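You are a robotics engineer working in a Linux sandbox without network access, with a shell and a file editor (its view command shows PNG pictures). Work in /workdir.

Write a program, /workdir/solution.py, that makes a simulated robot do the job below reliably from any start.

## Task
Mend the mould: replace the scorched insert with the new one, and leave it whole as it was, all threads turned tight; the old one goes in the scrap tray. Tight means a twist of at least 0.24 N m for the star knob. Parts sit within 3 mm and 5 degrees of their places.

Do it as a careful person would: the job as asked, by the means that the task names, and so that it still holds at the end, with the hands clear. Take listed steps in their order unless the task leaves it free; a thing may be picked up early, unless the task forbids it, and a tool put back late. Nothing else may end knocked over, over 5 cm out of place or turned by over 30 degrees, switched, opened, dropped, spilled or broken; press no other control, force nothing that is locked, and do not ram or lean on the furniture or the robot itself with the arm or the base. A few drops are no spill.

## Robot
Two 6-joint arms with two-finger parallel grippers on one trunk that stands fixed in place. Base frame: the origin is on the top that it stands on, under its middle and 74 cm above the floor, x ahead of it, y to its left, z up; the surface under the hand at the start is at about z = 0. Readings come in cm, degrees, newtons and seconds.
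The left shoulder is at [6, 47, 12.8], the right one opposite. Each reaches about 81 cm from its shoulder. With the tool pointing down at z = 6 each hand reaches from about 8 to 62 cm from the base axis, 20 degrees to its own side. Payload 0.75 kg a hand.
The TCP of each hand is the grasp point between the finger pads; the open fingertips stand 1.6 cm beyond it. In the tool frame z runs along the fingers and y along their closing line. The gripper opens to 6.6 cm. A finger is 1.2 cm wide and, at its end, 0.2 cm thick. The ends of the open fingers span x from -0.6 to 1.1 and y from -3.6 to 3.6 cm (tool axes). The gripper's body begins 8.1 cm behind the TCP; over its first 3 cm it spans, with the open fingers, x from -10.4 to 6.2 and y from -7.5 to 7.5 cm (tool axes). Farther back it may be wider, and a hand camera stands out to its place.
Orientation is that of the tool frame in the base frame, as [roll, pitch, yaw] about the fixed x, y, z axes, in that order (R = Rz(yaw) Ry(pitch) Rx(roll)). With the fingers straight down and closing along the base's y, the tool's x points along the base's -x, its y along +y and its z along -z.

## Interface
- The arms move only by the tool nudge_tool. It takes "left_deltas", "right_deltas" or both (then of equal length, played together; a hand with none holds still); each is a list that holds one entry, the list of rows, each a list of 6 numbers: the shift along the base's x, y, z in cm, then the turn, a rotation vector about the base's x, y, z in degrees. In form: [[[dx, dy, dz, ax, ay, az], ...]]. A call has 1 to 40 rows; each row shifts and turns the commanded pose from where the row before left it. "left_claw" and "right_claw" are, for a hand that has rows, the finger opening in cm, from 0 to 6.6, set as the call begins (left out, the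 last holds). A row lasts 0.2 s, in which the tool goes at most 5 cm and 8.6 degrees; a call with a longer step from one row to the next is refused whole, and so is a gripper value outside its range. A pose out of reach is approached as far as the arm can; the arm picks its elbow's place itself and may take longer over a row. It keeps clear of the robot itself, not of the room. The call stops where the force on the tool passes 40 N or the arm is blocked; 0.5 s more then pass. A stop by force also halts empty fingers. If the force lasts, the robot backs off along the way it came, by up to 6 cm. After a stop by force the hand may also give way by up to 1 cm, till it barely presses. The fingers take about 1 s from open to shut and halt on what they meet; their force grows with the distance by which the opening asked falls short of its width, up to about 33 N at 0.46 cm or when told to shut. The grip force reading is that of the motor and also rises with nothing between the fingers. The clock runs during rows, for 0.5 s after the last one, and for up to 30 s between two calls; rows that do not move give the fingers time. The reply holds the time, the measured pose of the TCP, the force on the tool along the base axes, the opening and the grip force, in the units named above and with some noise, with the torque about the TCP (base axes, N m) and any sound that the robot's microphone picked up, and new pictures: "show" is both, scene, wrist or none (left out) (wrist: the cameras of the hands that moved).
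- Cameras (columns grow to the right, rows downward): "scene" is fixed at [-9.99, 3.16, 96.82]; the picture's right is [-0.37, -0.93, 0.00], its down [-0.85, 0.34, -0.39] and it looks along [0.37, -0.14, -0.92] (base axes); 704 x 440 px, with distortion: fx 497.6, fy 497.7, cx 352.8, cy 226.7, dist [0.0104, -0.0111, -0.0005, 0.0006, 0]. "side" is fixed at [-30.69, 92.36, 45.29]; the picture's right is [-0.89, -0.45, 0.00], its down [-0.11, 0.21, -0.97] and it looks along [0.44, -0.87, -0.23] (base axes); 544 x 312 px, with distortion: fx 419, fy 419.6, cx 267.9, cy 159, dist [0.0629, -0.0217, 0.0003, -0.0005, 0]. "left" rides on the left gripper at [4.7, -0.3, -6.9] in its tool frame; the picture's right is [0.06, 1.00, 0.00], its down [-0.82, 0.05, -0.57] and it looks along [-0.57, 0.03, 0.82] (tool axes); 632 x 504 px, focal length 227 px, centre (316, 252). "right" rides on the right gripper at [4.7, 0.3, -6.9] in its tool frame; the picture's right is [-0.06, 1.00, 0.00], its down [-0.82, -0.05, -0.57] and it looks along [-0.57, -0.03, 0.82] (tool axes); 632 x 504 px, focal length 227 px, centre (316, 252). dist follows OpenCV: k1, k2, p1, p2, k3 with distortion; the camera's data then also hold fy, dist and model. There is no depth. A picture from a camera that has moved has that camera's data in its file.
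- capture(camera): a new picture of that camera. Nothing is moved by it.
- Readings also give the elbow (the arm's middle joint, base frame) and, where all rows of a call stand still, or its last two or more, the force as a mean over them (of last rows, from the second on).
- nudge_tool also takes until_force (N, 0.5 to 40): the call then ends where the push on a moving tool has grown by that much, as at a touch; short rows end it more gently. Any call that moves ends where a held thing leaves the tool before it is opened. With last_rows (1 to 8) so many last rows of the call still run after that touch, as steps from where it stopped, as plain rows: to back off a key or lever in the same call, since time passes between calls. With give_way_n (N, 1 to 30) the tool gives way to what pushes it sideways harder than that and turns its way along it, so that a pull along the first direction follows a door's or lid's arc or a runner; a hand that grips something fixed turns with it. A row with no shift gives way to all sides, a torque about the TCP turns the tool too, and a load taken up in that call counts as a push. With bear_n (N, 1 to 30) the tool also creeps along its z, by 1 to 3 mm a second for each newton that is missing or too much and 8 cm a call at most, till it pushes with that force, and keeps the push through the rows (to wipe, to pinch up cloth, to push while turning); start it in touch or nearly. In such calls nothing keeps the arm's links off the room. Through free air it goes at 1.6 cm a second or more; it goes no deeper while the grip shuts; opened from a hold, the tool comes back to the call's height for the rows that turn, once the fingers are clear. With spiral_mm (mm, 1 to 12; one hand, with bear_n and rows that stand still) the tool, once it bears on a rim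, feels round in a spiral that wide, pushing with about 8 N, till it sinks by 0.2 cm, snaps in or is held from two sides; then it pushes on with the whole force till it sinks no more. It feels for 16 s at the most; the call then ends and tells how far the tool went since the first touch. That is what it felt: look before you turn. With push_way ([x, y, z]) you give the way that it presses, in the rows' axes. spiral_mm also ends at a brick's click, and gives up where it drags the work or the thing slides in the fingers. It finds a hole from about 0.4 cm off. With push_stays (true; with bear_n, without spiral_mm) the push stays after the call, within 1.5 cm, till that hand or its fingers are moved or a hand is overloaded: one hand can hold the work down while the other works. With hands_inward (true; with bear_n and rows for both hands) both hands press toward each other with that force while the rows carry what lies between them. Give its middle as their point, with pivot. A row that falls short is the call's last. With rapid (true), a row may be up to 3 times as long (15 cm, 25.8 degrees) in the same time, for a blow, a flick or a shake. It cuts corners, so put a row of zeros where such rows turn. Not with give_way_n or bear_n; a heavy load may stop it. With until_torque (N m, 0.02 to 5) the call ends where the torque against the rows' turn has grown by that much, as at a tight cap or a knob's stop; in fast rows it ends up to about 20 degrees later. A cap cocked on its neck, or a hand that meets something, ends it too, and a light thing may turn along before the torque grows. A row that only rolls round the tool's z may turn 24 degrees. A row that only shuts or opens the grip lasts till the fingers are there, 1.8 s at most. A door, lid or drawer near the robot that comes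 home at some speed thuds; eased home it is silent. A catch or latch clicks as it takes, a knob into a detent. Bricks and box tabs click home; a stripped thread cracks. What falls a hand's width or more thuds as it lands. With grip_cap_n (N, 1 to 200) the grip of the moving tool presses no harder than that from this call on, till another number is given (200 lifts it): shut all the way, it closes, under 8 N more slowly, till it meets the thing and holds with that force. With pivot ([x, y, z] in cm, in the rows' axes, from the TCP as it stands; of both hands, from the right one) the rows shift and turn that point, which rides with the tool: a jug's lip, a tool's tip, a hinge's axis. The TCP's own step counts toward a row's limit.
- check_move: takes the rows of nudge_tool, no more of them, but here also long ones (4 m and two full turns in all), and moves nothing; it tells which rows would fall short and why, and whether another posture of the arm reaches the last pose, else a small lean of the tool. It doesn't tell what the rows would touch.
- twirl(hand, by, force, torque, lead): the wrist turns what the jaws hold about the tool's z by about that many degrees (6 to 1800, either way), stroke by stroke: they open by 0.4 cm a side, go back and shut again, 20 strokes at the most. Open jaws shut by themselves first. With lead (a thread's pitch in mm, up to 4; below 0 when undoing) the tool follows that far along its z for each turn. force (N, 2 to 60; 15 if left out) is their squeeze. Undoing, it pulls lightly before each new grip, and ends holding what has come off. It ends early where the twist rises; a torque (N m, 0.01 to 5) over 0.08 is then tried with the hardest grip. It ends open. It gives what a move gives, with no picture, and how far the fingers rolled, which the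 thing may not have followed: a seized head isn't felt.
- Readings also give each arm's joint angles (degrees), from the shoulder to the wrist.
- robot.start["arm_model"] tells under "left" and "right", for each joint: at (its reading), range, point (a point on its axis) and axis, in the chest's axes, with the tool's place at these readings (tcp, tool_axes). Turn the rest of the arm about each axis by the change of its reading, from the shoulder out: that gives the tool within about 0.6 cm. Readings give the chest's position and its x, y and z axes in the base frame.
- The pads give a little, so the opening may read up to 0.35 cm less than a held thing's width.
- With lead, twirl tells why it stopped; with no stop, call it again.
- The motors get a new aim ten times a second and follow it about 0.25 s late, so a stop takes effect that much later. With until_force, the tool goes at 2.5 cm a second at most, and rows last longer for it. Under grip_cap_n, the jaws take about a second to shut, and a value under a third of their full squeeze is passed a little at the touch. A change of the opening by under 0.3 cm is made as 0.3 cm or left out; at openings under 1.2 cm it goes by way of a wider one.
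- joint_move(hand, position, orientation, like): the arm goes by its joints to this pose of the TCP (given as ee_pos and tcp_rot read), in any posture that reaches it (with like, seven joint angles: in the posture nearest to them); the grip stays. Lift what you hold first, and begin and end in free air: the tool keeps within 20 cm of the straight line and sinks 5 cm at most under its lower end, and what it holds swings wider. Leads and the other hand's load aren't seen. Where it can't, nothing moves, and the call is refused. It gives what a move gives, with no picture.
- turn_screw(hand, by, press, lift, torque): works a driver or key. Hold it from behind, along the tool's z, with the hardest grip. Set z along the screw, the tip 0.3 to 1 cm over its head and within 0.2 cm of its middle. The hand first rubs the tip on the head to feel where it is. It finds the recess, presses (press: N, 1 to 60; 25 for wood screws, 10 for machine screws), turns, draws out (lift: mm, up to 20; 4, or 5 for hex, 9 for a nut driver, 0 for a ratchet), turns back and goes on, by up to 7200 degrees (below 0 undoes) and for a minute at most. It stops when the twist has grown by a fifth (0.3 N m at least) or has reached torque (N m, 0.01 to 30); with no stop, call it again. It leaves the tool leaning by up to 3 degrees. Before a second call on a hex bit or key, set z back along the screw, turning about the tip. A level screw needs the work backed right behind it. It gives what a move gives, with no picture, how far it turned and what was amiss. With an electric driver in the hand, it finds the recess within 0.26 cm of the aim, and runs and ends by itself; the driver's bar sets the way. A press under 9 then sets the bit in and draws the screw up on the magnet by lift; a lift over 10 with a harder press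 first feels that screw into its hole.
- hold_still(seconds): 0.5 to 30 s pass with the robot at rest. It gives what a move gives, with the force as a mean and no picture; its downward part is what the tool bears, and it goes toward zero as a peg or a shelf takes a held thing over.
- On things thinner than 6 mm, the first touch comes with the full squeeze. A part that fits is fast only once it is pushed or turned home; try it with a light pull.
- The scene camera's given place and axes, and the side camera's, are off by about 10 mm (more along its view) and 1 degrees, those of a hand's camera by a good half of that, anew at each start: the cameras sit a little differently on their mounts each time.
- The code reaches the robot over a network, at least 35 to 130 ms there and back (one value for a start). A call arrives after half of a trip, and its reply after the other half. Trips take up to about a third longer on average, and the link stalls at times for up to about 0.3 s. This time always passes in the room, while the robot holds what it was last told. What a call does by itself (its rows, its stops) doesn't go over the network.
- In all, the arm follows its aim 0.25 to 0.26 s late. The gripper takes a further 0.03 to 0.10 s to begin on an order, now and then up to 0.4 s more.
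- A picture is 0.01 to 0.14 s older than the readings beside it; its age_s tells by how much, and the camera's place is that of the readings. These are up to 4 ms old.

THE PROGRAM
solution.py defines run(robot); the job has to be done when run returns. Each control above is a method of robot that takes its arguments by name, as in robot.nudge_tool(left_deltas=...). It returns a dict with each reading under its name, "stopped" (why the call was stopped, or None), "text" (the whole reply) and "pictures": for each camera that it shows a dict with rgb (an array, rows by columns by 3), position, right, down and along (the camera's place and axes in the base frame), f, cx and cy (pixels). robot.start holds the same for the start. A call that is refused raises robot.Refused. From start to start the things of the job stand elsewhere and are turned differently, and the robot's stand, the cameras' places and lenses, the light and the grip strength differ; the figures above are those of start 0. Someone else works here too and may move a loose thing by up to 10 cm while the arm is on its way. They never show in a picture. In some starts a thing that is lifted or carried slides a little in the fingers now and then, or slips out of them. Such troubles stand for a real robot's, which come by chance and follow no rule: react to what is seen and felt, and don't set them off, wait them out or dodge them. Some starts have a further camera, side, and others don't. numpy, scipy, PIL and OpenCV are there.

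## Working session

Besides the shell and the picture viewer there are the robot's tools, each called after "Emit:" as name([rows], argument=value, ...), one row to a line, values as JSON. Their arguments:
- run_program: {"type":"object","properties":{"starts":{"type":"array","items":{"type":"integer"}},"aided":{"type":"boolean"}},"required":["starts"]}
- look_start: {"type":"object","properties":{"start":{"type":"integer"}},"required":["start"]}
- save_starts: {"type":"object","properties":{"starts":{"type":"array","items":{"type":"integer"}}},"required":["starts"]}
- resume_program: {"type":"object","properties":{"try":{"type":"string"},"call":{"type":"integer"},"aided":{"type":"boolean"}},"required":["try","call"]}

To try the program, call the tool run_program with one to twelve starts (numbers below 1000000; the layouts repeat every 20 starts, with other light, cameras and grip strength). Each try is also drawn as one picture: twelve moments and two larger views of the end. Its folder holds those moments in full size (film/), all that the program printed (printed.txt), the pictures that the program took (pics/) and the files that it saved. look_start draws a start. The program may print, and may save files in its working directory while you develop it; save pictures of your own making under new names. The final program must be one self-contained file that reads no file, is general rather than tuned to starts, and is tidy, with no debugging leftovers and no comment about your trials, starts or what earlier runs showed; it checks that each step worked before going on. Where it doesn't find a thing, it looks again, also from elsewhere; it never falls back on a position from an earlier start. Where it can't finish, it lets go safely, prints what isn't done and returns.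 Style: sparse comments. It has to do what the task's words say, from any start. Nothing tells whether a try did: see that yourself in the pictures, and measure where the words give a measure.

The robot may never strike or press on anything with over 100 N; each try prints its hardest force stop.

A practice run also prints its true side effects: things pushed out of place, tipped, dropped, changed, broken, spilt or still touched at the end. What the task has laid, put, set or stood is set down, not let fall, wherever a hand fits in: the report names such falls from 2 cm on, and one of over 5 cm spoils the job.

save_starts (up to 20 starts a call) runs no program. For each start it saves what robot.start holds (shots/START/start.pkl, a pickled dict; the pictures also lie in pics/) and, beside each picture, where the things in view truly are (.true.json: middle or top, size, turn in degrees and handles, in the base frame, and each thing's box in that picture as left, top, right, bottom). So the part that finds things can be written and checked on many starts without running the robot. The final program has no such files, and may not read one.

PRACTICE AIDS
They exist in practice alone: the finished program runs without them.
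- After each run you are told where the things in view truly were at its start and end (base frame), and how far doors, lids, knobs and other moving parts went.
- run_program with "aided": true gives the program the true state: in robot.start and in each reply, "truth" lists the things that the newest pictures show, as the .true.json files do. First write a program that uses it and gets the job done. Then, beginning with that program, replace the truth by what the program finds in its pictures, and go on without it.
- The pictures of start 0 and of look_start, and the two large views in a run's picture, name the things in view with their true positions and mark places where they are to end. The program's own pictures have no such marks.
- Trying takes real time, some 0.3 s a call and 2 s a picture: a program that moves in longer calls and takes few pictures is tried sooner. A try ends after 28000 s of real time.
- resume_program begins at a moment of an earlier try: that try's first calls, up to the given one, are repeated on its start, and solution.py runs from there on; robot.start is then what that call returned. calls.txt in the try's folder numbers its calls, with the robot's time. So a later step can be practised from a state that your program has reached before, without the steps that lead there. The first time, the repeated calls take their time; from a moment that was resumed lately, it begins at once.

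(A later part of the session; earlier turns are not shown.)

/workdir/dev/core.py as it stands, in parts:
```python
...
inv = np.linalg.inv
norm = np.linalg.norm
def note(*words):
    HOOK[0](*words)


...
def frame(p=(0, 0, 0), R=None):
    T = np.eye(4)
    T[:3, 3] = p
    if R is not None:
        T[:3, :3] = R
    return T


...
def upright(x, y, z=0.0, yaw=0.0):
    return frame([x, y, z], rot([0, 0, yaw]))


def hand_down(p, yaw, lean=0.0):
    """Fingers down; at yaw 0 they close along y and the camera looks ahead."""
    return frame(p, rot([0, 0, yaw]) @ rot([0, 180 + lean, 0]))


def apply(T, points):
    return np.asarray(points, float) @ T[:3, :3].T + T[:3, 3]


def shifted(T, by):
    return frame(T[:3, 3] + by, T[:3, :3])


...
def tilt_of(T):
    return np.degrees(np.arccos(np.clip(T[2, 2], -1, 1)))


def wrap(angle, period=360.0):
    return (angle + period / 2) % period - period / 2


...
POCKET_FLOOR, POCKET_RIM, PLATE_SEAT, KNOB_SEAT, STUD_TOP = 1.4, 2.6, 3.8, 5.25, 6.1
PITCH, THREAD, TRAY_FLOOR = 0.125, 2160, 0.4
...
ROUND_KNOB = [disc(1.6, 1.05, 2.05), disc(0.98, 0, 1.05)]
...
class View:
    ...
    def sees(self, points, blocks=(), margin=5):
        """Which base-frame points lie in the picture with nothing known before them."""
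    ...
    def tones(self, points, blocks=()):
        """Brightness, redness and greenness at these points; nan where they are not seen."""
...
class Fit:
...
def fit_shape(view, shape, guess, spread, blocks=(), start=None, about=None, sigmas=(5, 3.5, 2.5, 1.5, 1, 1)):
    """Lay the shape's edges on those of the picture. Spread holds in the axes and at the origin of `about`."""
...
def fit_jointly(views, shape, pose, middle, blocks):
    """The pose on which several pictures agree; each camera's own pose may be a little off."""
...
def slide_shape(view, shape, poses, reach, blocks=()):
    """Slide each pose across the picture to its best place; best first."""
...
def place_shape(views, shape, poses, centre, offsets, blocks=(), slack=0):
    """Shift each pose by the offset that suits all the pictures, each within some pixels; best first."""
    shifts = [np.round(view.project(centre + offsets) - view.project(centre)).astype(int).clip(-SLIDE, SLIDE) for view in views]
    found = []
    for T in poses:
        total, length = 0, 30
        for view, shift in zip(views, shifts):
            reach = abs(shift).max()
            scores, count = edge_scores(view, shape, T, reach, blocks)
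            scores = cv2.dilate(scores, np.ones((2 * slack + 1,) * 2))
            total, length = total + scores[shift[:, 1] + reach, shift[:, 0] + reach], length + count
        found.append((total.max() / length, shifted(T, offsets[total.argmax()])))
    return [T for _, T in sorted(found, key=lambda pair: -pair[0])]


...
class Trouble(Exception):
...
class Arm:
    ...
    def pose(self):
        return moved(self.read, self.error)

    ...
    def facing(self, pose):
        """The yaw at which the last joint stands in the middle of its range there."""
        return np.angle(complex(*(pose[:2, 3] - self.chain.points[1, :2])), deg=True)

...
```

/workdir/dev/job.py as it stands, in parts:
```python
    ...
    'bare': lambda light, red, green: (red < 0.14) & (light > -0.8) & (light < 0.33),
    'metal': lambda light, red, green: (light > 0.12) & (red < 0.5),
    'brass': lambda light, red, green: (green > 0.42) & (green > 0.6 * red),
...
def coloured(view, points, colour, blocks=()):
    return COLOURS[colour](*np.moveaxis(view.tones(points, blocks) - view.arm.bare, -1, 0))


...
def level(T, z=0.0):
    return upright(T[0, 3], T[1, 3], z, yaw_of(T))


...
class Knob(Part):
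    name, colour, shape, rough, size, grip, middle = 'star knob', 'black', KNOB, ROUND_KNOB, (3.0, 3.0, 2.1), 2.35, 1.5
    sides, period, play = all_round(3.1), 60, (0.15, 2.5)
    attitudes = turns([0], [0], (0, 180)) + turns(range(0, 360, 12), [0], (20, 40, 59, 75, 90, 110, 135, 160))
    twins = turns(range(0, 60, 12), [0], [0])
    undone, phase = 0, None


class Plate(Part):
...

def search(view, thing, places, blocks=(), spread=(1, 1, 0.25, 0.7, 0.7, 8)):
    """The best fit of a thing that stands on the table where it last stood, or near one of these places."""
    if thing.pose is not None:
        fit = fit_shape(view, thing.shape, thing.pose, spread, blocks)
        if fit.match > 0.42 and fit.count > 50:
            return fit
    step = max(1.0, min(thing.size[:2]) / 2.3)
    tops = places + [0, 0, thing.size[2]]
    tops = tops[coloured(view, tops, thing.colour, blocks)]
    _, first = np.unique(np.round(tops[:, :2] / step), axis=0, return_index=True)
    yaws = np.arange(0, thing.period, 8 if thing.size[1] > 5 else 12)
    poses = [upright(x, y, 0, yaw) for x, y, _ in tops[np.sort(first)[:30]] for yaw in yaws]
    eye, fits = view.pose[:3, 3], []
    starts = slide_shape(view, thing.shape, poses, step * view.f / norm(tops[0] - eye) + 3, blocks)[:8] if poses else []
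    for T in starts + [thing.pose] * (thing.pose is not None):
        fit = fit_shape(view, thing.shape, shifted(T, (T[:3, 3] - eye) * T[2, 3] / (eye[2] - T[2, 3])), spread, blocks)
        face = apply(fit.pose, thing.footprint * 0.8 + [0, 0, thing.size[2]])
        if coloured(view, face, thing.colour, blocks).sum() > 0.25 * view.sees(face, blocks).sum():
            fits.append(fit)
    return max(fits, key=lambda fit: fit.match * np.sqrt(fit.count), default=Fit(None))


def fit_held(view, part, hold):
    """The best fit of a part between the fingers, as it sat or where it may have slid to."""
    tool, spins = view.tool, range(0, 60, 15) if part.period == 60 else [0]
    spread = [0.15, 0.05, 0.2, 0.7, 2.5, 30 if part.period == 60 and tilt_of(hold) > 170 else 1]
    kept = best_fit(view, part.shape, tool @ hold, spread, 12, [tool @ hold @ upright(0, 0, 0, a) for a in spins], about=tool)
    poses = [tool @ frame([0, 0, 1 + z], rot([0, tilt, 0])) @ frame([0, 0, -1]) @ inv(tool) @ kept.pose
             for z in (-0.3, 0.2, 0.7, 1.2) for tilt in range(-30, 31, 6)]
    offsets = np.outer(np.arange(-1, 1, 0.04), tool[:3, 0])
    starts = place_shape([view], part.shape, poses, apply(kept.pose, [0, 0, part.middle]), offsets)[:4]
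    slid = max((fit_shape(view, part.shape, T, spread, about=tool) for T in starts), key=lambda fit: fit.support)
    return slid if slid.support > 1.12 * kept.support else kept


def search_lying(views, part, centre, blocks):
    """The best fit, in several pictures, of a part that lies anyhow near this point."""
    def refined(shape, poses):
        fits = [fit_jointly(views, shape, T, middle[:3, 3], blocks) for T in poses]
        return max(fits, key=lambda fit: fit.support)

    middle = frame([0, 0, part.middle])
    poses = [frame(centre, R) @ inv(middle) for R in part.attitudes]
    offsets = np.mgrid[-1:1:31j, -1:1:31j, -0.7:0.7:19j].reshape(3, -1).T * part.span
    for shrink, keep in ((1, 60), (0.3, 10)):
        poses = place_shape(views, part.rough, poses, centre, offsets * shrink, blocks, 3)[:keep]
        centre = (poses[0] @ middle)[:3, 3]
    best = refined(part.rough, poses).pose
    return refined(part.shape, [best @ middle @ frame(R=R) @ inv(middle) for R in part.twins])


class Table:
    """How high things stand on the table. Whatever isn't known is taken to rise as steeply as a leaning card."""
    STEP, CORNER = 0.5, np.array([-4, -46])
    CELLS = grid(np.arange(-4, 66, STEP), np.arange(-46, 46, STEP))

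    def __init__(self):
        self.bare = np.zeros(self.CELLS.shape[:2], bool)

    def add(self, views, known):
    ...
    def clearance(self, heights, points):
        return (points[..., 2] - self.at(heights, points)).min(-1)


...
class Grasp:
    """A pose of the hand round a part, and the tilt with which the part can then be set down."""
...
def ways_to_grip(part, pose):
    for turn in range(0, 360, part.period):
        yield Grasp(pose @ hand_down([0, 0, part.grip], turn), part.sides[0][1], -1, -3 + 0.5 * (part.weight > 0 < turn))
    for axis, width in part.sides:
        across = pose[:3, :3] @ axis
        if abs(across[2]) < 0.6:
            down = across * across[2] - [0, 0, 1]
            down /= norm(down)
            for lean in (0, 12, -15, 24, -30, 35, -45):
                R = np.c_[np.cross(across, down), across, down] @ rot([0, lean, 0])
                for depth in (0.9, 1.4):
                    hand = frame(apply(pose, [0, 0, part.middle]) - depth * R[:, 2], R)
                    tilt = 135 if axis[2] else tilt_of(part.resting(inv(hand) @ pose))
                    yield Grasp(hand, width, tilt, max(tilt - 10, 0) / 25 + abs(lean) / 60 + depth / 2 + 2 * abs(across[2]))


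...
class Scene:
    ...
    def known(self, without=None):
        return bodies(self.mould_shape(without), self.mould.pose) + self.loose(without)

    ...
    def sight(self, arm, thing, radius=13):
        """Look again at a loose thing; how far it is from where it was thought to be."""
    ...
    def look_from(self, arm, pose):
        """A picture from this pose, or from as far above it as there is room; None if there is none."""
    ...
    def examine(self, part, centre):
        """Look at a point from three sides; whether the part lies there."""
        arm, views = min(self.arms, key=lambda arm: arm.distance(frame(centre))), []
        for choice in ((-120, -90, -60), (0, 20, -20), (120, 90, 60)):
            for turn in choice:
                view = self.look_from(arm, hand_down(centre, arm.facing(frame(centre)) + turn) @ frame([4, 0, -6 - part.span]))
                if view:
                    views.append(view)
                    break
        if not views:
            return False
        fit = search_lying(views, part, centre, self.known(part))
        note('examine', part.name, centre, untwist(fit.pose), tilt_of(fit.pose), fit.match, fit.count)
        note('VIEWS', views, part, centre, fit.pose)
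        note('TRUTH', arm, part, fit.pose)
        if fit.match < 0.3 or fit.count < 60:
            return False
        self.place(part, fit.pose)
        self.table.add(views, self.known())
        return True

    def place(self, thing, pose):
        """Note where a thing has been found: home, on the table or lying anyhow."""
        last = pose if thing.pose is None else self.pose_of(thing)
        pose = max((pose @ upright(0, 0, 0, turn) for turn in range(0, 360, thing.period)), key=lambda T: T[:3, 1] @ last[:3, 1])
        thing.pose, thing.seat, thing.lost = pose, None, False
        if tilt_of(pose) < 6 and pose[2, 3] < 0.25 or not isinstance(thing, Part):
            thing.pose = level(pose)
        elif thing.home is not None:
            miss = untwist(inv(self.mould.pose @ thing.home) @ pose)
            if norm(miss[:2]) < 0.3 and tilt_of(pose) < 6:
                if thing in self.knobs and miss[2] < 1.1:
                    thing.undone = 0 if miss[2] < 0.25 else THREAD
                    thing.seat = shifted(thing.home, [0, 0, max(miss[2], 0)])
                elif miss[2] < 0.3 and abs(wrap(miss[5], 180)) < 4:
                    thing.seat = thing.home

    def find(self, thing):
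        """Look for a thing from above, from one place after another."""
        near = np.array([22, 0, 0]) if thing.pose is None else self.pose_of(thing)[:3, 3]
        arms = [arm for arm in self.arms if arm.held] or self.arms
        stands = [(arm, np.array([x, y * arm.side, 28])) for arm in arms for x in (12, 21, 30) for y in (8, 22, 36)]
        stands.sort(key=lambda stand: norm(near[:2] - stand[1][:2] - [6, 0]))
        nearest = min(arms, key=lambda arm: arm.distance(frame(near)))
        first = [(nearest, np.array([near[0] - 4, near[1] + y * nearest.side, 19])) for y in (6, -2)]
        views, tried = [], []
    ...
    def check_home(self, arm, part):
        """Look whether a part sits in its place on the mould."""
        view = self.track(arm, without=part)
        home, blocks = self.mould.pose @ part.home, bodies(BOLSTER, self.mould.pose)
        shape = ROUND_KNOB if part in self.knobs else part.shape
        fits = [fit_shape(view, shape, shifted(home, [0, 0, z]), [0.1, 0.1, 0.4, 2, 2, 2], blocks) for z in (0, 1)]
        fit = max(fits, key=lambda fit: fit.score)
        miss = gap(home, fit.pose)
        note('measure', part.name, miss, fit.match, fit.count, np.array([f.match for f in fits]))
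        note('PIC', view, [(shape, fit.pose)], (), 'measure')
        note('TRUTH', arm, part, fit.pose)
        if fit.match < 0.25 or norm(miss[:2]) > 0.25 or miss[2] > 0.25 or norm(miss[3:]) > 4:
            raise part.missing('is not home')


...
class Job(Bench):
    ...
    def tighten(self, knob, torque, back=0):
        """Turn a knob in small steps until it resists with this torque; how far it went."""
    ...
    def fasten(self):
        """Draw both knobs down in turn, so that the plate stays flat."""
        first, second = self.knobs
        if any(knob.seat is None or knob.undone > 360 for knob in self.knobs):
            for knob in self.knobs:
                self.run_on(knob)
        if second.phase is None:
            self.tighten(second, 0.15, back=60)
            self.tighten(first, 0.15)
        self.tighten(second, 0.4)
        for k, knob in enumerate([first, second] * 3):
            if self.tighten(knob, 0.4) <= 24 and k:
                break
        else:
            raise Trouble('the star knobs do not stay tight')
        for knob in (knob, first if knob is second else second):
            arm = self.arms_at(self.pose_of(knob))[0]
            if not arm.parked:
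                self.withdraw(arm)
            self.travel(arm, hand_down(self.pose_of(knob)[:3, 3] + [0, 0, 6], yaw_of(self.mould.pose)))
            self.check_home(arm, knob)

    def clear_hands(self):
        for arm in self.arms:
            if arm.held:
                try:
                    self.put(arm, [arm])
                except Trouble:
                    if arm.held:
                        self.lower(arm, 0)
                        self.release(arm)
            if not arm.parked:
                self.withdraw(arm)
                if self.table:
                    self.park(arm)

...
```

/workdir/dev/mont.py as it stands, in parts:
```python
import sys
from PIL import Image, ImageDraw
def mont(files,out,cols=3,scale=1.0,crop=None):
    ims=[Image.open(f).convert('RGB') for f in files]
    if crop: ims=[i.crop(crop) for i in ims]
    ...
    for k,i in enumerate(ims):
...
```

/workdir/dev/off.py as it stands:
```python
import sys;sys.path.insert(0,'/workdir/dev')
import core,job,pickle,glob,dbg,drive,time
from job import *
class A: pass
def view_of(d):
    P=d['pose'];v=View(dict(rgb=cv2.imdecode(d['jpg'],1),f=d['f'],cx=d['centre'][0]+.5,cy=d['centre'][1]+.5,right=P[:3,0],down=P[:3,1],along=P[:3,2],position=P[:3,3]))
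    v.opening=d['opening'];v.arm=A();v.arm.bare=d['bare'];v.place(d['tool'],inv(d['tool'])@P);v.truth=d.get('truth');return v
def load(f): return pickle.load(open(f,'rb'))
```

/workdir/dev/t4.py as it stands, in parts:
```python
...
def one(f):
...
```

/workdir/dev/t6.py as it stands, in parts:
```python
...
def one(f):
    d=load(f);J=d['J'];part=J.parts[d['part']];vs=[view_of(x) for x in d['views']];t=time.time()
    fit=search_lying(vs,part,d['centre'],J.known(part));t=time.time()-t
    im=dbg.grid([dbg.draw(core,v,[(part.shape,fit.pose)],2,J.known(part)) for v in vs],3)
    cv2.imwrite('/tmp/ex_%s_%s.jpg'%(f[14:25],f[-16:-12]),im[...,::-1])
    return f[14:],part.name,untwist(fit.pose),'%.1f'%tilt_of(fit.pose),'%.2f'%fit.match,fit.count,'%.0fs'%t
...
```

View /workdir/m1.png

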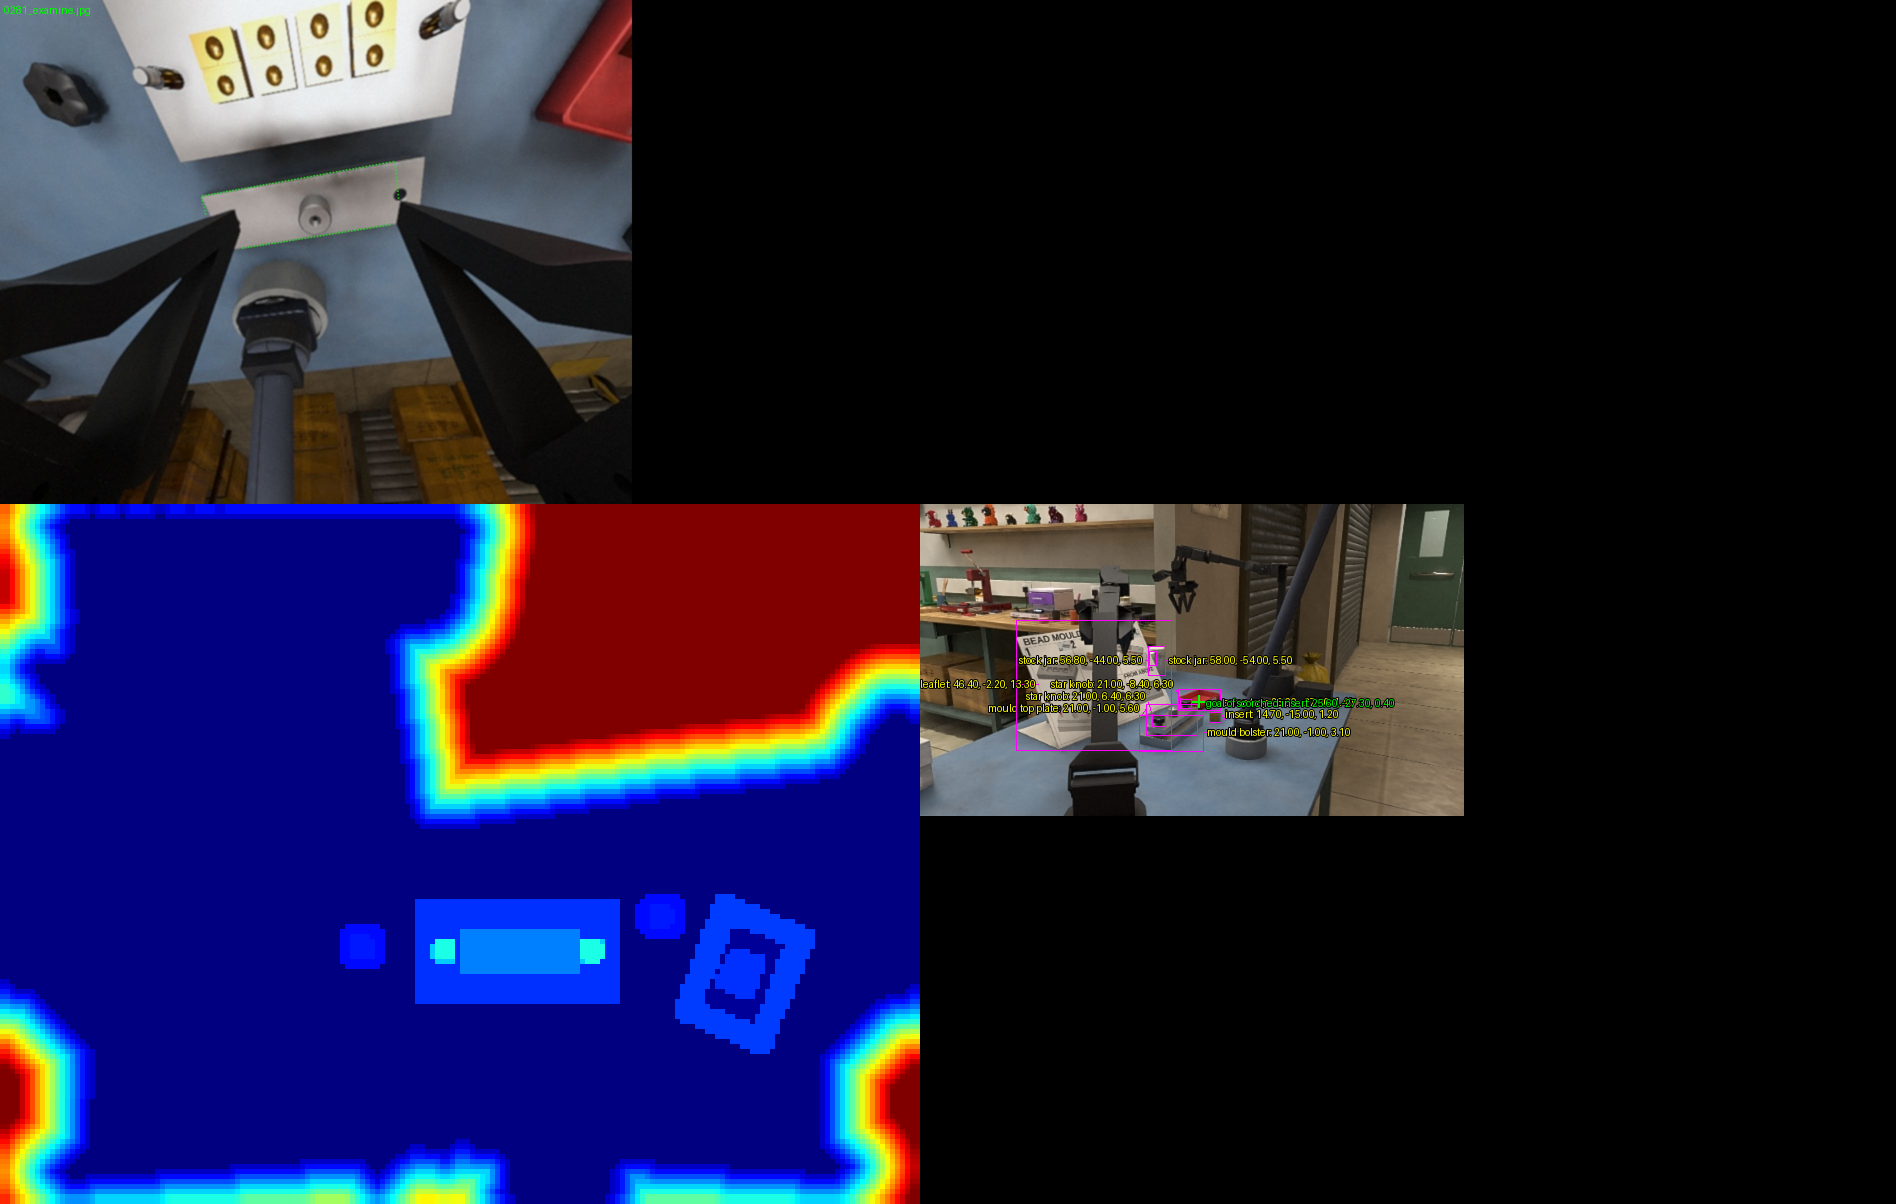

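```bash
cd /workdir; for s in 77 78 80; do grep -A1 "top plate" runs/022_start$s/log.txt | grep -v "^--" | grep -A1 "put\|sight\|grasp" | cut -c1-150 | head -14; done;  python3 dev/mont.py 3 0.5 runs/022_start77/v/0272_sight.jpg runs/022_start78/v/0298_sight.jpg runs/022_start80/v/0272_sight.jpg
```

```text
 178   351 put right top plate [11.   -5.5   0.    0.    0.    0.17] 0.00
 178   351 travel right [20.99 -6.1   8.75] [11.03 -5.5   4.75] yaw 0.00 z 10.55 0 [10.55 11.05 11.55 12.05]
--
 190   368 sight right top plate [11.01 -5.59  0.05 -0.39 -0.29  0.17] 0.42 298
      true-fit [-0.09  0.16 -0.1 ] true [10.8, -5.4, 1.8] yaw -89.00 tilt 0 fit tilt 0.49 mould [21. -6.] -0.00
 265   471 ===== 7 put the top plate back real 640.95
 265   471 grasp right top plate [11.01 -5.59  3.3 ] 0.17 0.00 2.70 -1 -3.20
 266   473 travel right [21.19 -7.65  7.7 ] [11.01 -5.59 10.3 ] yaw 0.17 z 7.70 1 [12.85  8.2  54.91  9.2 ]
 268   479 sight right top plate [10.87 -5.68  0.04 -0.22 -0.03  0.38] 0.54 254
      true-fit [ 0.03  0.26 -0.09] true [10.8, -5.4, 1.8] yaw -89.00 tilt 0 fit tilt 0.22 mould [21. -6.] -0.00
 270   481 sight right top plate [10.96 -5.62 -0.01 -0.23  0.08  0.11] 0.42 300
      true-fit [-0.06  0.2  -0.04] true [10.8, -5.4, 1.8] yaw -89.00 tilt 0 fit tilt 0.24 mould [21. -6.] -0.00
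 272   488 sight right top plate False 0.00 0
 272   488 trouble the top plate is not where it was
 193   350 put left top plate [18.5  -2.5   0.    0.    0.   -0.08] 0.00
 193   350 travel left [31.06  3.77  9.71] [18.54 -2.52  4.71] yaw -0.00 z 10.51 0 [10.51 11.01 11.52 12.02]
--
 205   366 sight left top plate [18.5  -2.61 -0.05 -0.7  -0.4   0.02] 0.38 303
      true-fit [0.01 0.17 0.  ] true [18.5, -2.3, 1.8] yaw -89.00 tilt 0 fit tilt 0.81 mould [31.  4.] -0.00
 290   485 ===== 7 put the top plate back real 642.98
 290   485 grasp left top plate [18.5  -2.61  3.3 ] 0.02 0.00 2.70 -1 -3.20
 291   487 travel left [31.27  1.75  9.  ] [18.5  -2.61 10.3 ] yaw 0.02 z 9.00 0 [ 9.   9.5 10.  10.5]
 294   493 sight left top plate [18.44 -2.79 -0.06 -1.2  -0.03  0.33] 0.46 272
      true-fit [0.06 0.33 0.01] true [18.5, -2.3, 1.8] yaw -89.00 tilt 0 fit tilt 1.20 mould [31.  4.] -0.00
 296   495 sight left top plate [18.47 -2.63 -0.09 -1.39  0.29 -0.17] 0.37 305
      true-fit [0.02 0.16 0.04] true [18.5, -2.3, 1.8] yaw -89.00 tilt 0 fit tilt 1.42 mould [31.  4.] -0.00
 298   500 sight left top plate [18.47 -1.84  0.03  0.1   0.09  0.09] 0.18 287
 298   500 trouble the top plate is not where it was
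 177   341 put right top plate [11.    2.    0.    0.    0.   -0.22] 0.00
 177   341 travel right [21.12 -0.83  9.63] [10.99  2.    4.74] yaw -0.00 z 10.51 0 [10.51 11.   11.52 12.01]
--
 189   358 sight right top plate [10.94  1.94 -0.08  0.21  0.31 -0.47] 0.56 302
      true-fit [0.08 0.11 0.03] true [11.0, 1.9, 1.8] yaw -90.00 tilt 0 fit tilt 0.37 mould [21.1 -0.8] 1.00
 266   457 ===== 7 put the top plate back real 612.46
 266   457 grasp left top plate [10.94  1.94  3.3 ] -0.47 0.00 2.70 -1 -3.20
 267   459 travel right [21.27 -2.28  7.77] [ 18. -33.  20.] yaw 30.00 z 7.77 0 [7.77 9.35 8.77 9.27]
 270   468 sight left top plate [11.16  1.98 -0.11 -0.47  0.11  0.12] 0.69 249
      true-fit [-0.13  0.04  0.06] true [11.0, 1.9, 1.8] yaw -90.00 tilt 0 fit tilt 0.48 mould [21.1 -0.8] 1.00
 272   470 sight left top plate [  12.7     6.59   -0.12    0.59   -0.48 -179.59] 0.31 203
      true-fit [-0.07  3.61  0.07] true [12.5, 10.1, 1.8] yaw -89.00 tilt 0 fit tilt 0.49 mould [21.1 -0.8] 1.00
 272   470 grasp left top plate [12.7   6.59  3.3 ] 0.41 0.00 2.70 -1 -3.20
 273   474 travel left [11.29  2.12  5.93] [12.7   6.59 10.3 ] yaw 0.41 z 6.49 0 [ 6.49  7.    7.48 10.35]
```

View /workdir/m1.png

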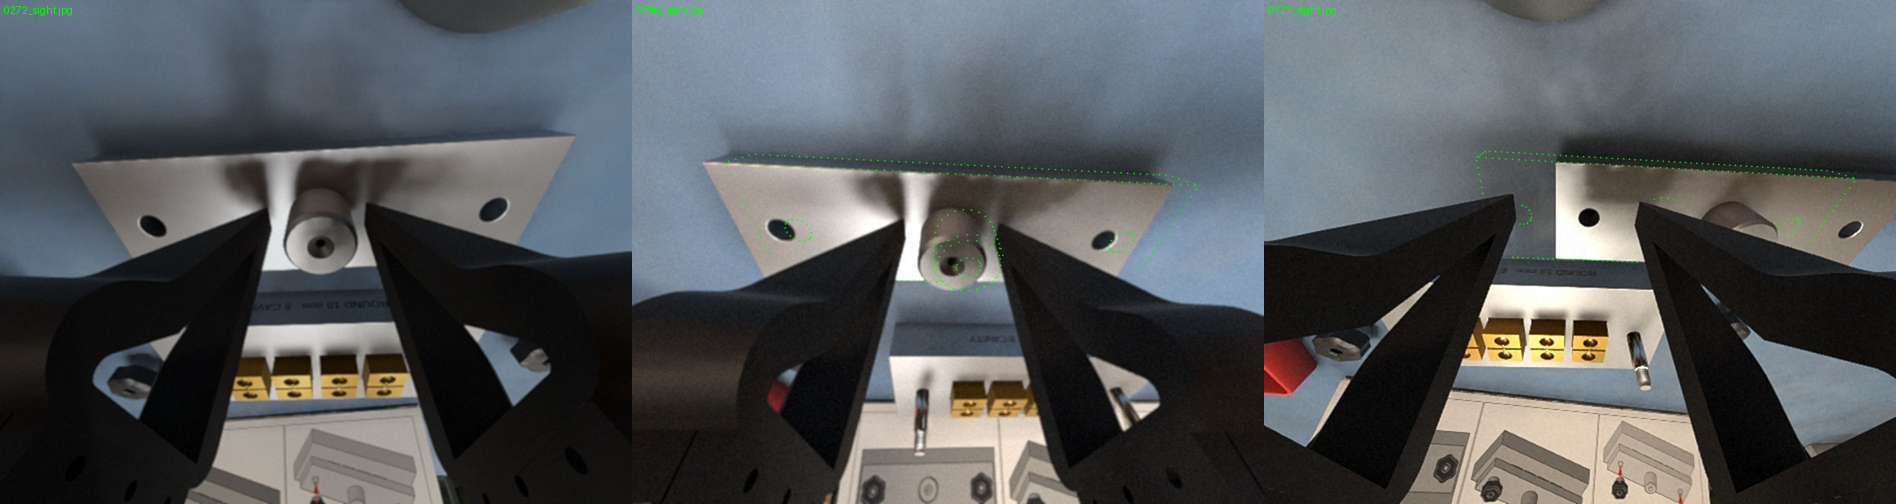

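```bash
cd /workdir/dev; cat > t8.py <<'EOF'
import glob,re,sys,numpy as np
np.set_printoptions(precision=2,suppress=True,linewidth=200)
def nums(s): return [float(x) for x in re.findall(r'-?\d+\.?\d*(?:e-?\d+)?',s)]
for d in sorted(sum((glob.glob('/workdir/runs/%s*'%a) for a in sys.argv[1:]),[])):
    step=0;out=''
    for l in open(d+'/log.txt'):
        w=l.split()
        if len(w)<4: continue
        if w[2]=='=====':
            if step in(8,9): print(d[-7:],out)
            step=int(w[3]);out=''
        if w[2]=='inspect': a=nums(l[l.index('['):]);out+=' (%.2f %.2f t%.0f y%.0f)'%(a[0],a[2],a[4],(a[5]+30)%60-30)
        if w[2]=='started': a=nums(l[l.index('started'):]);out+=' S[%.2f %.2f F%.0f %.2f]'%(a[0],a[1],np.linalg.norm(a[2:4]),a[5])
        if w[2]=='trouble': out+=' TROUBLE'
EOF
python3 t8.py 021 022
cat > t9.py <<'EOF'
from off import *
for f in sorted(glob.glob('/workdir/runs/022*/v/*sight.pkl')):
    d=load(f);n=int(f[-14:-10]);L=[l for l in open(f[:f.index('/v/')]+'/log.txt') if ' sight ' in l and int(l.split()[0])==n][0]
    if 'top plate' not in L or d['fits']==[]: continue
    v=view_of(d);t=v.tones(apply(d['fits'][0],Plate().footprint*.8+[0,0,1.45]))-d['bare']
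    print(f[18:25],n,np.nanpercentile(t,[10,50,90],axis=0).T.ravel())
EOF
python3 t9.py | awk 'NR%2'
```

```text
start73  (-0.03 2.17 t-0 y1) (-0.07 2.20 t-1 y2) (-0.07 2.20 t-1 y2) S[3.02 -0.06 F7 5.93]
start73  (-0.12 2.05 t-0 y0) (-0.14 2.10 t-0 y0) (-0.12 2.08 t-0 y0) S[3.00 -0.04 F1 6.06]
start74  (-0.04 2.22 t0 y0) (-0.08 2.24 t-0 y0) (-0.24 2.39 t-1 y9) TROUBLE (-0.22 2.37 t-0 y9) (0.05 2.31 t0 y0) (0.00 2.34 t-0 y0) (-0.01 2.35 t-0 y0) S[3.00 -0.09 F2 6.05]
start74  (-0.01 2.39 t-1 y0) (-0.03 2.43 t-1 y0) (-0.02 2.42 t-1 y0) S[3.00 -0.07 F1 5.93]
start75  (0.03 2.27 t1 y1) (-0.04 2.32 t-0 y1) (-0.06 2.33 t-0 y1) S[2.97 -0.08 F1 5.85]
start75  (0.04 2.31 t0 y-1) (0.03 2.36 t1 y-1) (0.05 2.34 t1 y-1) S[3.00 -0.04 F2 5.97]
start76  (0.01 2.32 t0 y1) (-0.02 2.34 t0 y1) (-0.03 2.35 t0 y1) S[3.04 -0.06 F2 6.10]
start76  (0.02 2.22 t0 y-1) (0.02 2.24 t1 y-1) (0.02 2.23 t1 y-1) S[3.01 -0.06 F4 5.98]
start63  (0.11 2.31 t0 y1) (0.07 2.37 t0 y1) (0.11 2.33 t1 y2) S[3.00 -0.04 F4 5.89]
start63  (0.09 2.30 t1 y1) (0.06 2.35 t1 y1) (0.09 2.33 t1 y1) S[3.00 -0.06 F10 5.96]
start68  (-0.01 2.20 t1 y1) (-0.06 2.22 t1 y8) (-0.07 2.23 t0 y8) S[2.98 -0.09 F2 5.99]
start68  (0.01 2.29 t0 y0) (-0.06 2.37 t0 y10) (-0.04 2.34 t0 y10) S[2.98 -0.01 F4 5.92]
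start70  (-0.06 2.25 t1 y0) (-0.07 2.26 t1 y0) (-0.07 2.27 t1 y1) S[2.99 -0.07 F6 5.93]
start70  (-0.01 2.27 t-0 y-1) (-0.01 2.30 t0 y-1) (-0.00 2.29 t0 y-1) S[2.98 -0.05 F6 5.98]
start78  (-0.08 2.24 t-0 y-1) (-0.15 2.35 t-0 y-0) TROUBLE (-0.09 2.29 t-0 y-1) (0.04 2.29 t0 y0) (-0.05 2.37 t-1 y0) (-0.03 2.35 t-0 y1) S[3.21 -0.07 F2 5.90]
start78  (-0.06 2.35 t0 y-1) (-0.10 2.44 t0 y-1) (-0.10 2.44 t0 y-1) S[3.21 -0.03 F9 5.84]
start79  (0.06 2.31 t1 y-0) (-0.02 2.39 t1 y10) (-0.12 2.39 t-1 y9) S[2.98 0.00 F2 6.08] (-0.22 2.40 t-4 y9) TROUBLE (-0.19 2.41 t-3 y8) (0.13 3.01 t3 y2) (0.08 3.09 t3 y2) (-0.05 2.32 t1 y0) (-0.09 2.37 t0 y0) (-0.10 2.38 t0 y1) S[2.99 -0.06 F8 5.84]
start79  (0.06 2.32 t1 y1) (0.02 2.38 t1 y1) (0.03 2.37 t1 y0) S[3.01 -0.03 F2 5.99]
start80  (0.05 2.24 t1 y0) (0.03 2.27 t1 y0) (0.02 2.28 t1 y1) S[2.96 -0.11 F3 5.93]
start80  (-0.02 2.24 t0 y-1) (-0.02 2.25 t1 y-1) (-0.00 2.24 t1 y-1) S[3.00 -0.01 F5 6.00]
start81  (0.07 2.29 t0 y1) (0.02 2.34 t-0 y1) (0.02 2.34 t-0 y1) S[3.08 -0.08 F2 6.03] (0.02 2.34 t-0 y1) (0.02 2.35 t-0 y2) S[2.96 -0.04 F5 5.96]
start81  (0.13 2.21 t1 y-1) (0.12 2.26 t2 y-1) (0.12 2.26 t2 y-0) S[2.96 -0.01 F3 6.06]
start82  (-0.16 2.18 t1 y1) (-0.16 2.18 t0 y2) (0.05 2.26 t1 y1) (-0.01 2.33 t1 y1) (-0.02 2.35 t1 y1) S[2.98 -0.09 F9 5.80]
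start82  (-0.01 2.16 t0 y-1) (-0.01 2.20 t0 y-1) (-0.01 2.18 t0 y-1) S[3.02 -0.03 F2 6.00]
start83  (-0.06 2.36 t-0 y0) (-0.10 2.43 t-0 y1) (-0.11 2.45 t-0 y1) S[2.99 -0.07 F5 5.79]
start83  (-0.05 2.31 t0 y-0) (-0.05 2.36 t1 y-0) (-0.03 2.34 t1 y-0) S[2.99 -0.04 F2 5.93]
start84  (-0.09 2.33 t-1 y0) (-0.13 2.36 t-1 y0) (-0.13 2.36 t-1 y0) S[3.01 -0.09 F2 6.08]
start84  (-0.01 2.25 t0 y-1) (-0.03 2.31 t0 y-1) (-0.01 2.30 t1 y-1) S[3.00 -0.07 F4 5.93]
start85  (-0.02 2.28 t0 y1) (-0.06 2.31 t-0 y1) (-0.12 2.31 t2 y16) S[3.03 -0.05 F4 5.93]
start85  (-0.08 2.18 t-1 y0) (-0.11 2.23 t-0 y10) (-0.11 2.22 t-1 y10) S[2.99 -0.07 F0 5.92]
start63 184 [-0.6   0.4   0.77  0.25  0.27  0.33  0.13  0.13  0.17]
start63 274 [-0.69  0.06  0.6   0.25  0.27  0.45  0.12  0.14  0.22]
start68 196 [-0.7   0.22  0.56  0.27  0.29  0.37  0.13  0.13  0.17]
start68 277 [-0.7   0.18  0.55  0.28  0.29  0.38  0.13  0.14  0.18]
start70 177 [-0.52  0.31  0.67  0.24  0.28  0.33  0.11  0.14  0.17]
start70 257 [-0.58  0.31  0.69  0.24  0.28  0.35  0.11  0.14  0.18]
start77 190 [-0.65  0.14  0.43  0.24  0.27  0.35  0.12  0.13  0.17]
start77 270 [-0.76  0.15  0.5   0.23  0.27  0.37  0.12  0.13  0.17]
start78 294 [-0.42  0.22  0.48  0.24  0.26  0.28  0.12  0.13  0.14]
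start78 298 [-0.83 -0.09  0.36  0.25  0.31  0.46  0.13  0.16  0.22]
start78 320 [-0.77  0.05  0.41  0.25  0.28  0.4   0.12  0.14  0.19]
start79 207 [-0.76  0.08  0.47  0.27  0.28  0.37  0.12  0.14  0.18]
start79 288 [-0.73  0.1   0.44  0.26  0.28  0.38  0.12  0.14  0.18]
start80 189 [-0.63  0.12  0.54  0.24  0.27  0.37  0.12  0.13  0.18]
start80 272 [-0.64 -0.32  0.54  0.07  0.27  0.39  0.03  0.13  0.21]
start80 278 [-0.36  0.19  0.53  0.2   0.25  0.32  0.11  0.12  0.16]
start80 282 [-1.08 -0.33  0.28  0.25  0.29  0.45  0.12  0.15  0.22]
start81 268 [-0.47  0.28  0.48  0.26  0.26  0.29  0.12  0.13  0.13]
start81 272 [-0.97 -0.14  0.23  0.26  0.3   0.42  0.13  0.15  0.21]
start82 305 [-0.35  0.25  0.48  0.24  0.26  0.29  0.11  0.12  0.14]
start82 309 [-0.96 -0.18  0.31  0.25  0.3   0.43  0.12  0.15  0.23]
start83 260 [-0.29  0.14  0.46  0.2   0.24  0.29  0.1   0.12  0.14]
start83 265 [-1.07 -0.28  0.39  0.21  0.29  0.43  0.11  0.14  0.2 ]
start84 294 [-0.15  0.37  0.73  0.23  0.26  0.29  0.1   0.13  0.15]
start84 298 [-0.83 -0.1   0.54  0.24  0.29  0.38  0.11  0.14  0.18]
start85 277 [-0.07  0.42  0.57  0.25  0.27  0.28  0.12  0.13  0.14]
start85 282 [-0.06  0.4   0.55  0.26  0.26  0.29  0.12  0.13  0.14]
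start85 286 [-0.93  0.07  0.35  0.25  0.28  0.42  0.12  0.14  0.21]
```

```bash
cd /workdir/dev; python3 - <<'EOF'
j=open('job.py').read()
def rep(a,b,n=1):
    global j
    assert j.count(a)>=1,a
    j=j.replace(a,b)
rep("'metal': lambda light, red, green: (light > 0.12) & (red < 0.5),","'metal': lambda light, red, green: (light > -0.45) & (red > 0.16) & (red < 0.5),")
old=j[j.index("def search(view"):j.index("def fit_held")]
new='''def search(view, thing, places, blocks=(), spread=(1, 1, 0.25, 0.7, 0.7, 8)):
    """The best fit of a thing that stands on the table where it last stood, or near one of these places."""
    fits = [Fit(None) if thing.pose is None else fit_shape(view, thing.shape, level(thing.pose), spread, blocks)]
    if fits[0].match > 0.42 and fits[0].count > 50:
        return fits[0]
    step, eye = max(1.0, min(thing.size[:2]) / 2.3), view.pose[:3, 3]
    tops = places + [0, 0, thing.size[2]]
    tops = tops[coloured(view, tops, thing.colour, blocks)]
    _, first = np.unique(np.round(tops[:, :2] / step), axis=0, return_index=True)
    yaws = np.arange(0, thing.period, 8 if thing.size[1] > 5 else 12)
    poses = [upright(x, y, 0, yaw) for x, y, _ in tops[np.sort(first)[:30]] for yaw in yaws]
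    for T in poses and slide_shape(view, thing.shape, poses, step * view.f / norm(tops[0] - eye) + 3, blocks)[:8]:
        fit = fit_shape(view, thing.shape, shifted(T, (T[:3, 3] - eye) * T[2, 3] / (eye[2] - T[2, 3])), spread, blocks)
        face = apply(fit.pose, thing.footprint * 0.8 + [0, 0, thing.size[2]])
        if coloured(view, face, thing.colour, blocks).sum() > 0.25 * view.sees(face, blocks).sum():
            fits.append(fit)
    return max(fits, key=lambda fit: fit.match * np.sqrt(fit.count))


'''
rep(old,new)
old=j[j.index("def search_lying"):j.index("class Table")]
new='''def search_lying(views, part, centre, blocks, table):
    """The best fit, in several pictures, of a part that lies anyhow near this point."""
    def rests(T, within):
        points = apply(T, np.vstack([part.corners, part.points]))
        return points[:, 2].min() > -within and table.clearance(heights, points) < within

    def refined(shape, poses):
        fits = [fit_jointly(views, shape, T, middle[:3, 3], blocks) for T in poses]
        return max((fit for fit in fits if rests(fit.pose, 0.8)), key=lambda fit: fit.support, default=Fit(frame(centre)))

    middle, heights = frame([0, 0, part.middle]), table.heights(blocks)
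    poses = [frame(centre, R) @ inv(middle) for R in part.attitudes]
    offsets = np.mgrid[-1:1:31j, -1:1:31j, -0.7:0.7:19j].reshape(3, -1).T * part.span
    for shrink, keep in ((1, 60), (0.3, 10)):
        poses = [T for T in place_shape(views, part.rough, poses, centre, offsets * shrink, blocks, 3) if rests(T, 1.2)][:keep]
        centre = (poses[0] @ middle)[:3, 3] if poses else centre
    best = refined(part.rough, poses).pose
    return refined(part.shape, [best @ middle @ frame(R=R) @ inv(middle) for R in part.twins])


'''
rep(old,new)
rep("search_lying(views, part, centre, self.known(part))","search_lying(views, part, centre, self.known(part), self.table)")
rep('''            for turn in choice:
                view = self.look_from(arm, hand_down(centre, arm.facing(frame(centre)) + turn) @ frame([4, 0, -6 - part.span]))
''','''            for turn, back in ((turn, back) for back in (3, -1) for turn in choice):
                view = self.look_from(arm, hand_down(centre, arm.facing(frame(centre)) + turn) @ frame([back, 0, -6 - part.span]))
''')
rep("        yield Grasp(pose @ hand_down([0, 0, part.grip], turn), part.sides[0][1], -1, -3 + 0.5 * (part.weight > 0 < turn))",
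"        hand = pose @ hand_down([0, 0, part.grip], turn) @ frame([-0.06, 0, 0])\n        yield Grasp(hand, part.sides[0][1], -1, -3 + 0.5 * (part.weight > 0 < turn))")
rep("(0.15, 2.5)","(0.18, 3)")
old=j[j.index("            if norm(miss[:2]) < 0.3 and tilt_of(pose) < 6:"):j.index("    def find(self")]
new='''            if thing in self.knobs:
                if norm(miss[:2]) < 0.5 and miss[2] < 1.3 and tilt_of(pose) < 12:
                    thing.undone, thing.seat = THREAD, shifted(thing.home, [0, 0, np.clip(miss[2], 0, STUD_TOP - KNOB_SEAT)])
            elif norm(miss[:2]) < 0.4 and miss[2] < 0.45 and tilt_of(pose) < 6 and abs(wrap(miss[5], 180)) < 6:
                thing.seat = thing.home

'''
rep(old,new)
old=j[j.index("        for k, knob in enumerate([first, second] * 3):"):j.index("    def clear_hands")]
new='''        for k, knob in enumerate([first, second] * 3):
            if self.tighten(knob, 0.4) <= 24 and k:
                return
        raise Trouble('the star knobs do not stay tight')

'''
rep(old,new)
rep('''        shape = ROUND_KNOB if part in self.knobs else part.shape
        fits = [fit_shape(view, shape,''','''        fits = [fit_shape(view, part.shape,''')
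rep("note('PIC', view, [(shape, fit.pose)], (), 'measure')","note('PIC', view, [(part.shape, fit.pose)], (), 'measure')")
open('job.py','w').write(j)
c=open('core.py').read()
c=c.replace("total, length = 0, 30","total, length = 0, 0").replace("found.append((total.max() / length, shifted(T, offsets","found.append((total.max() - 0.12 * length, shifted(T, offsets")
open('core.py','w').write(c)
EOF
sed -i 's/J.known(part));t=time/J.known(part),J.table);t=time/' t6.py; OMP_NUM_THREADS=1 python3 t6.py '021*/v/0[25]' '022*/v/02' '022*/v/03' '022*/v/06'; OMP_NUM_THREADS=1 python3 t4.py 021; grep -h -A1 examine ../runs/022_start78/log.txt
```

```text
021_start75/v/0292_examine.pkl top plate [ 11.26 -10.42   0.13  -0.08   0.11  -5.88] 0.1 0.49 916 37s
021_start76/v/0591_examine.pkl top plate [26.21  4.24  3.92  0.22 -0.69 -0.43] 0.7 0.48 672 33s
022_start77/v/0281_examine.pkl top plate [3.74 1.53 5.03 0.   0.   0.  ] 0.0 0.00 0 11s
022_start77/v/0286_examine.pkl top plate [ 3.89  2.13  4.4  20.97 -9.1  56.96] 21.9 0.12 256 12s
022_start77/v/0291_examine.pkl top plate [  7.81   0.79   3.44  18.75 -59.6   49.03] 60.3 0.12 308 12s
022_start77/v/0298_examine.pkl top plate [  4.94   2.17   2.43   2.52 -22.16  54.52] 21.5 0.12 258 12s
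022_start77/v/0303_examine.pkl top plate [  5.27   4.65   6.41  42.12 -87.6   46.21] 93.6 0.09 159 12s
022_start77/v/0308_examine.pkl top plate [  7.08   3.32   4.15  31.03 -59.35  47.84] 64.8 0.14 235 12s
022_start78/v/0314_examine.pkl top plate [18.36 -2.43  0.28 -0.09  1.25  0.12] 1.3 0.51 853 36s
022_start78/v/0645_examine.pkl star knob [ 31.32  11.51   7.98 153.33  69.07 -21.61] 162.0 0.29 390 5s
022_start78/v/0676_examine.pkl star knob [ 30.52  11.06   7.84  26.9  156.43  11.77] 157.5 0.29 392 5s
94 0.3613222025810404
021_start76  215   406 inspect right scorched insert [ 0.07 -0.07  3.22] [-0.1   1.11  0.4 ] 0.36 133 | [-0.07  0.02  0.72  0.   16.01  0.22] 0.65
021_start76  222   415 inspect right scorched insert [ 0.02 -0.06  3.35] [-0.33 -0.23  0.48] 0.28 133 | [ 0.01  0.01  0.54  0.17 17.53 -0.09] 0.59
 314   533 examine top plate [18.39 -2.38  1.74] [18.36 -2.43  0.28 -0.09  1.24  0.12] 1.25 0.51 853
      true-fit [ 0.1   0.   -0.33] true [18.5, -2.3, 1.8] yaw -89.00 tilt 0 fit tilt 1.25 mould [31.  4.] -0.00
--
 645  1049 examine star knob [30.5  11.5   6.35] [ 31.09  11.43   5.    10.57   6.78 -73.81] 11.70 0.44 291
      true-fit [ 0.07 -0.02  0.28] true [31.0, 11.6, 6.4] yaw 77.00 tilt 0 fit tilt 11.70 mould [31.1  4.2] 1.00
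--
 676  1106 examine star knob [31.   11.    7.15] [ 31.05  11.42   5.03  10.66   8.17 -74.29] 12.50 0.45 281
      true-fit [0.09 0.01 0.25] true [31.0, 11.6, 6.4] yaw 77.00 tilt 0 fit tilt 12.50 mould [31.1  4.2] 1.00
--
 709  1166 examine star knob [31.   11.    7.15] [31.06 11.16  4.9   0.26  0.06 -9.5 ] 0.27 0.49 300
      true-fit [0.08 0.02 0.35] true [31.0, 11.6, 6.4] yaw 77.00 tilt 0 fit tilt 0.27 mould [31.1  4.2] 1.00
--
 779  1288 examine star knob [31.   11.    7.15] [30.9  11.07  5.01  1.05  9.35 46.31] 9.15 0.43 287
      true-fit [0.07 0.05 0.26] true [31.0, 11.6, 6.4] yaw 77.00 tilt 0 fit tilt 9.15 mould [31.1  4.2] 1.00
```

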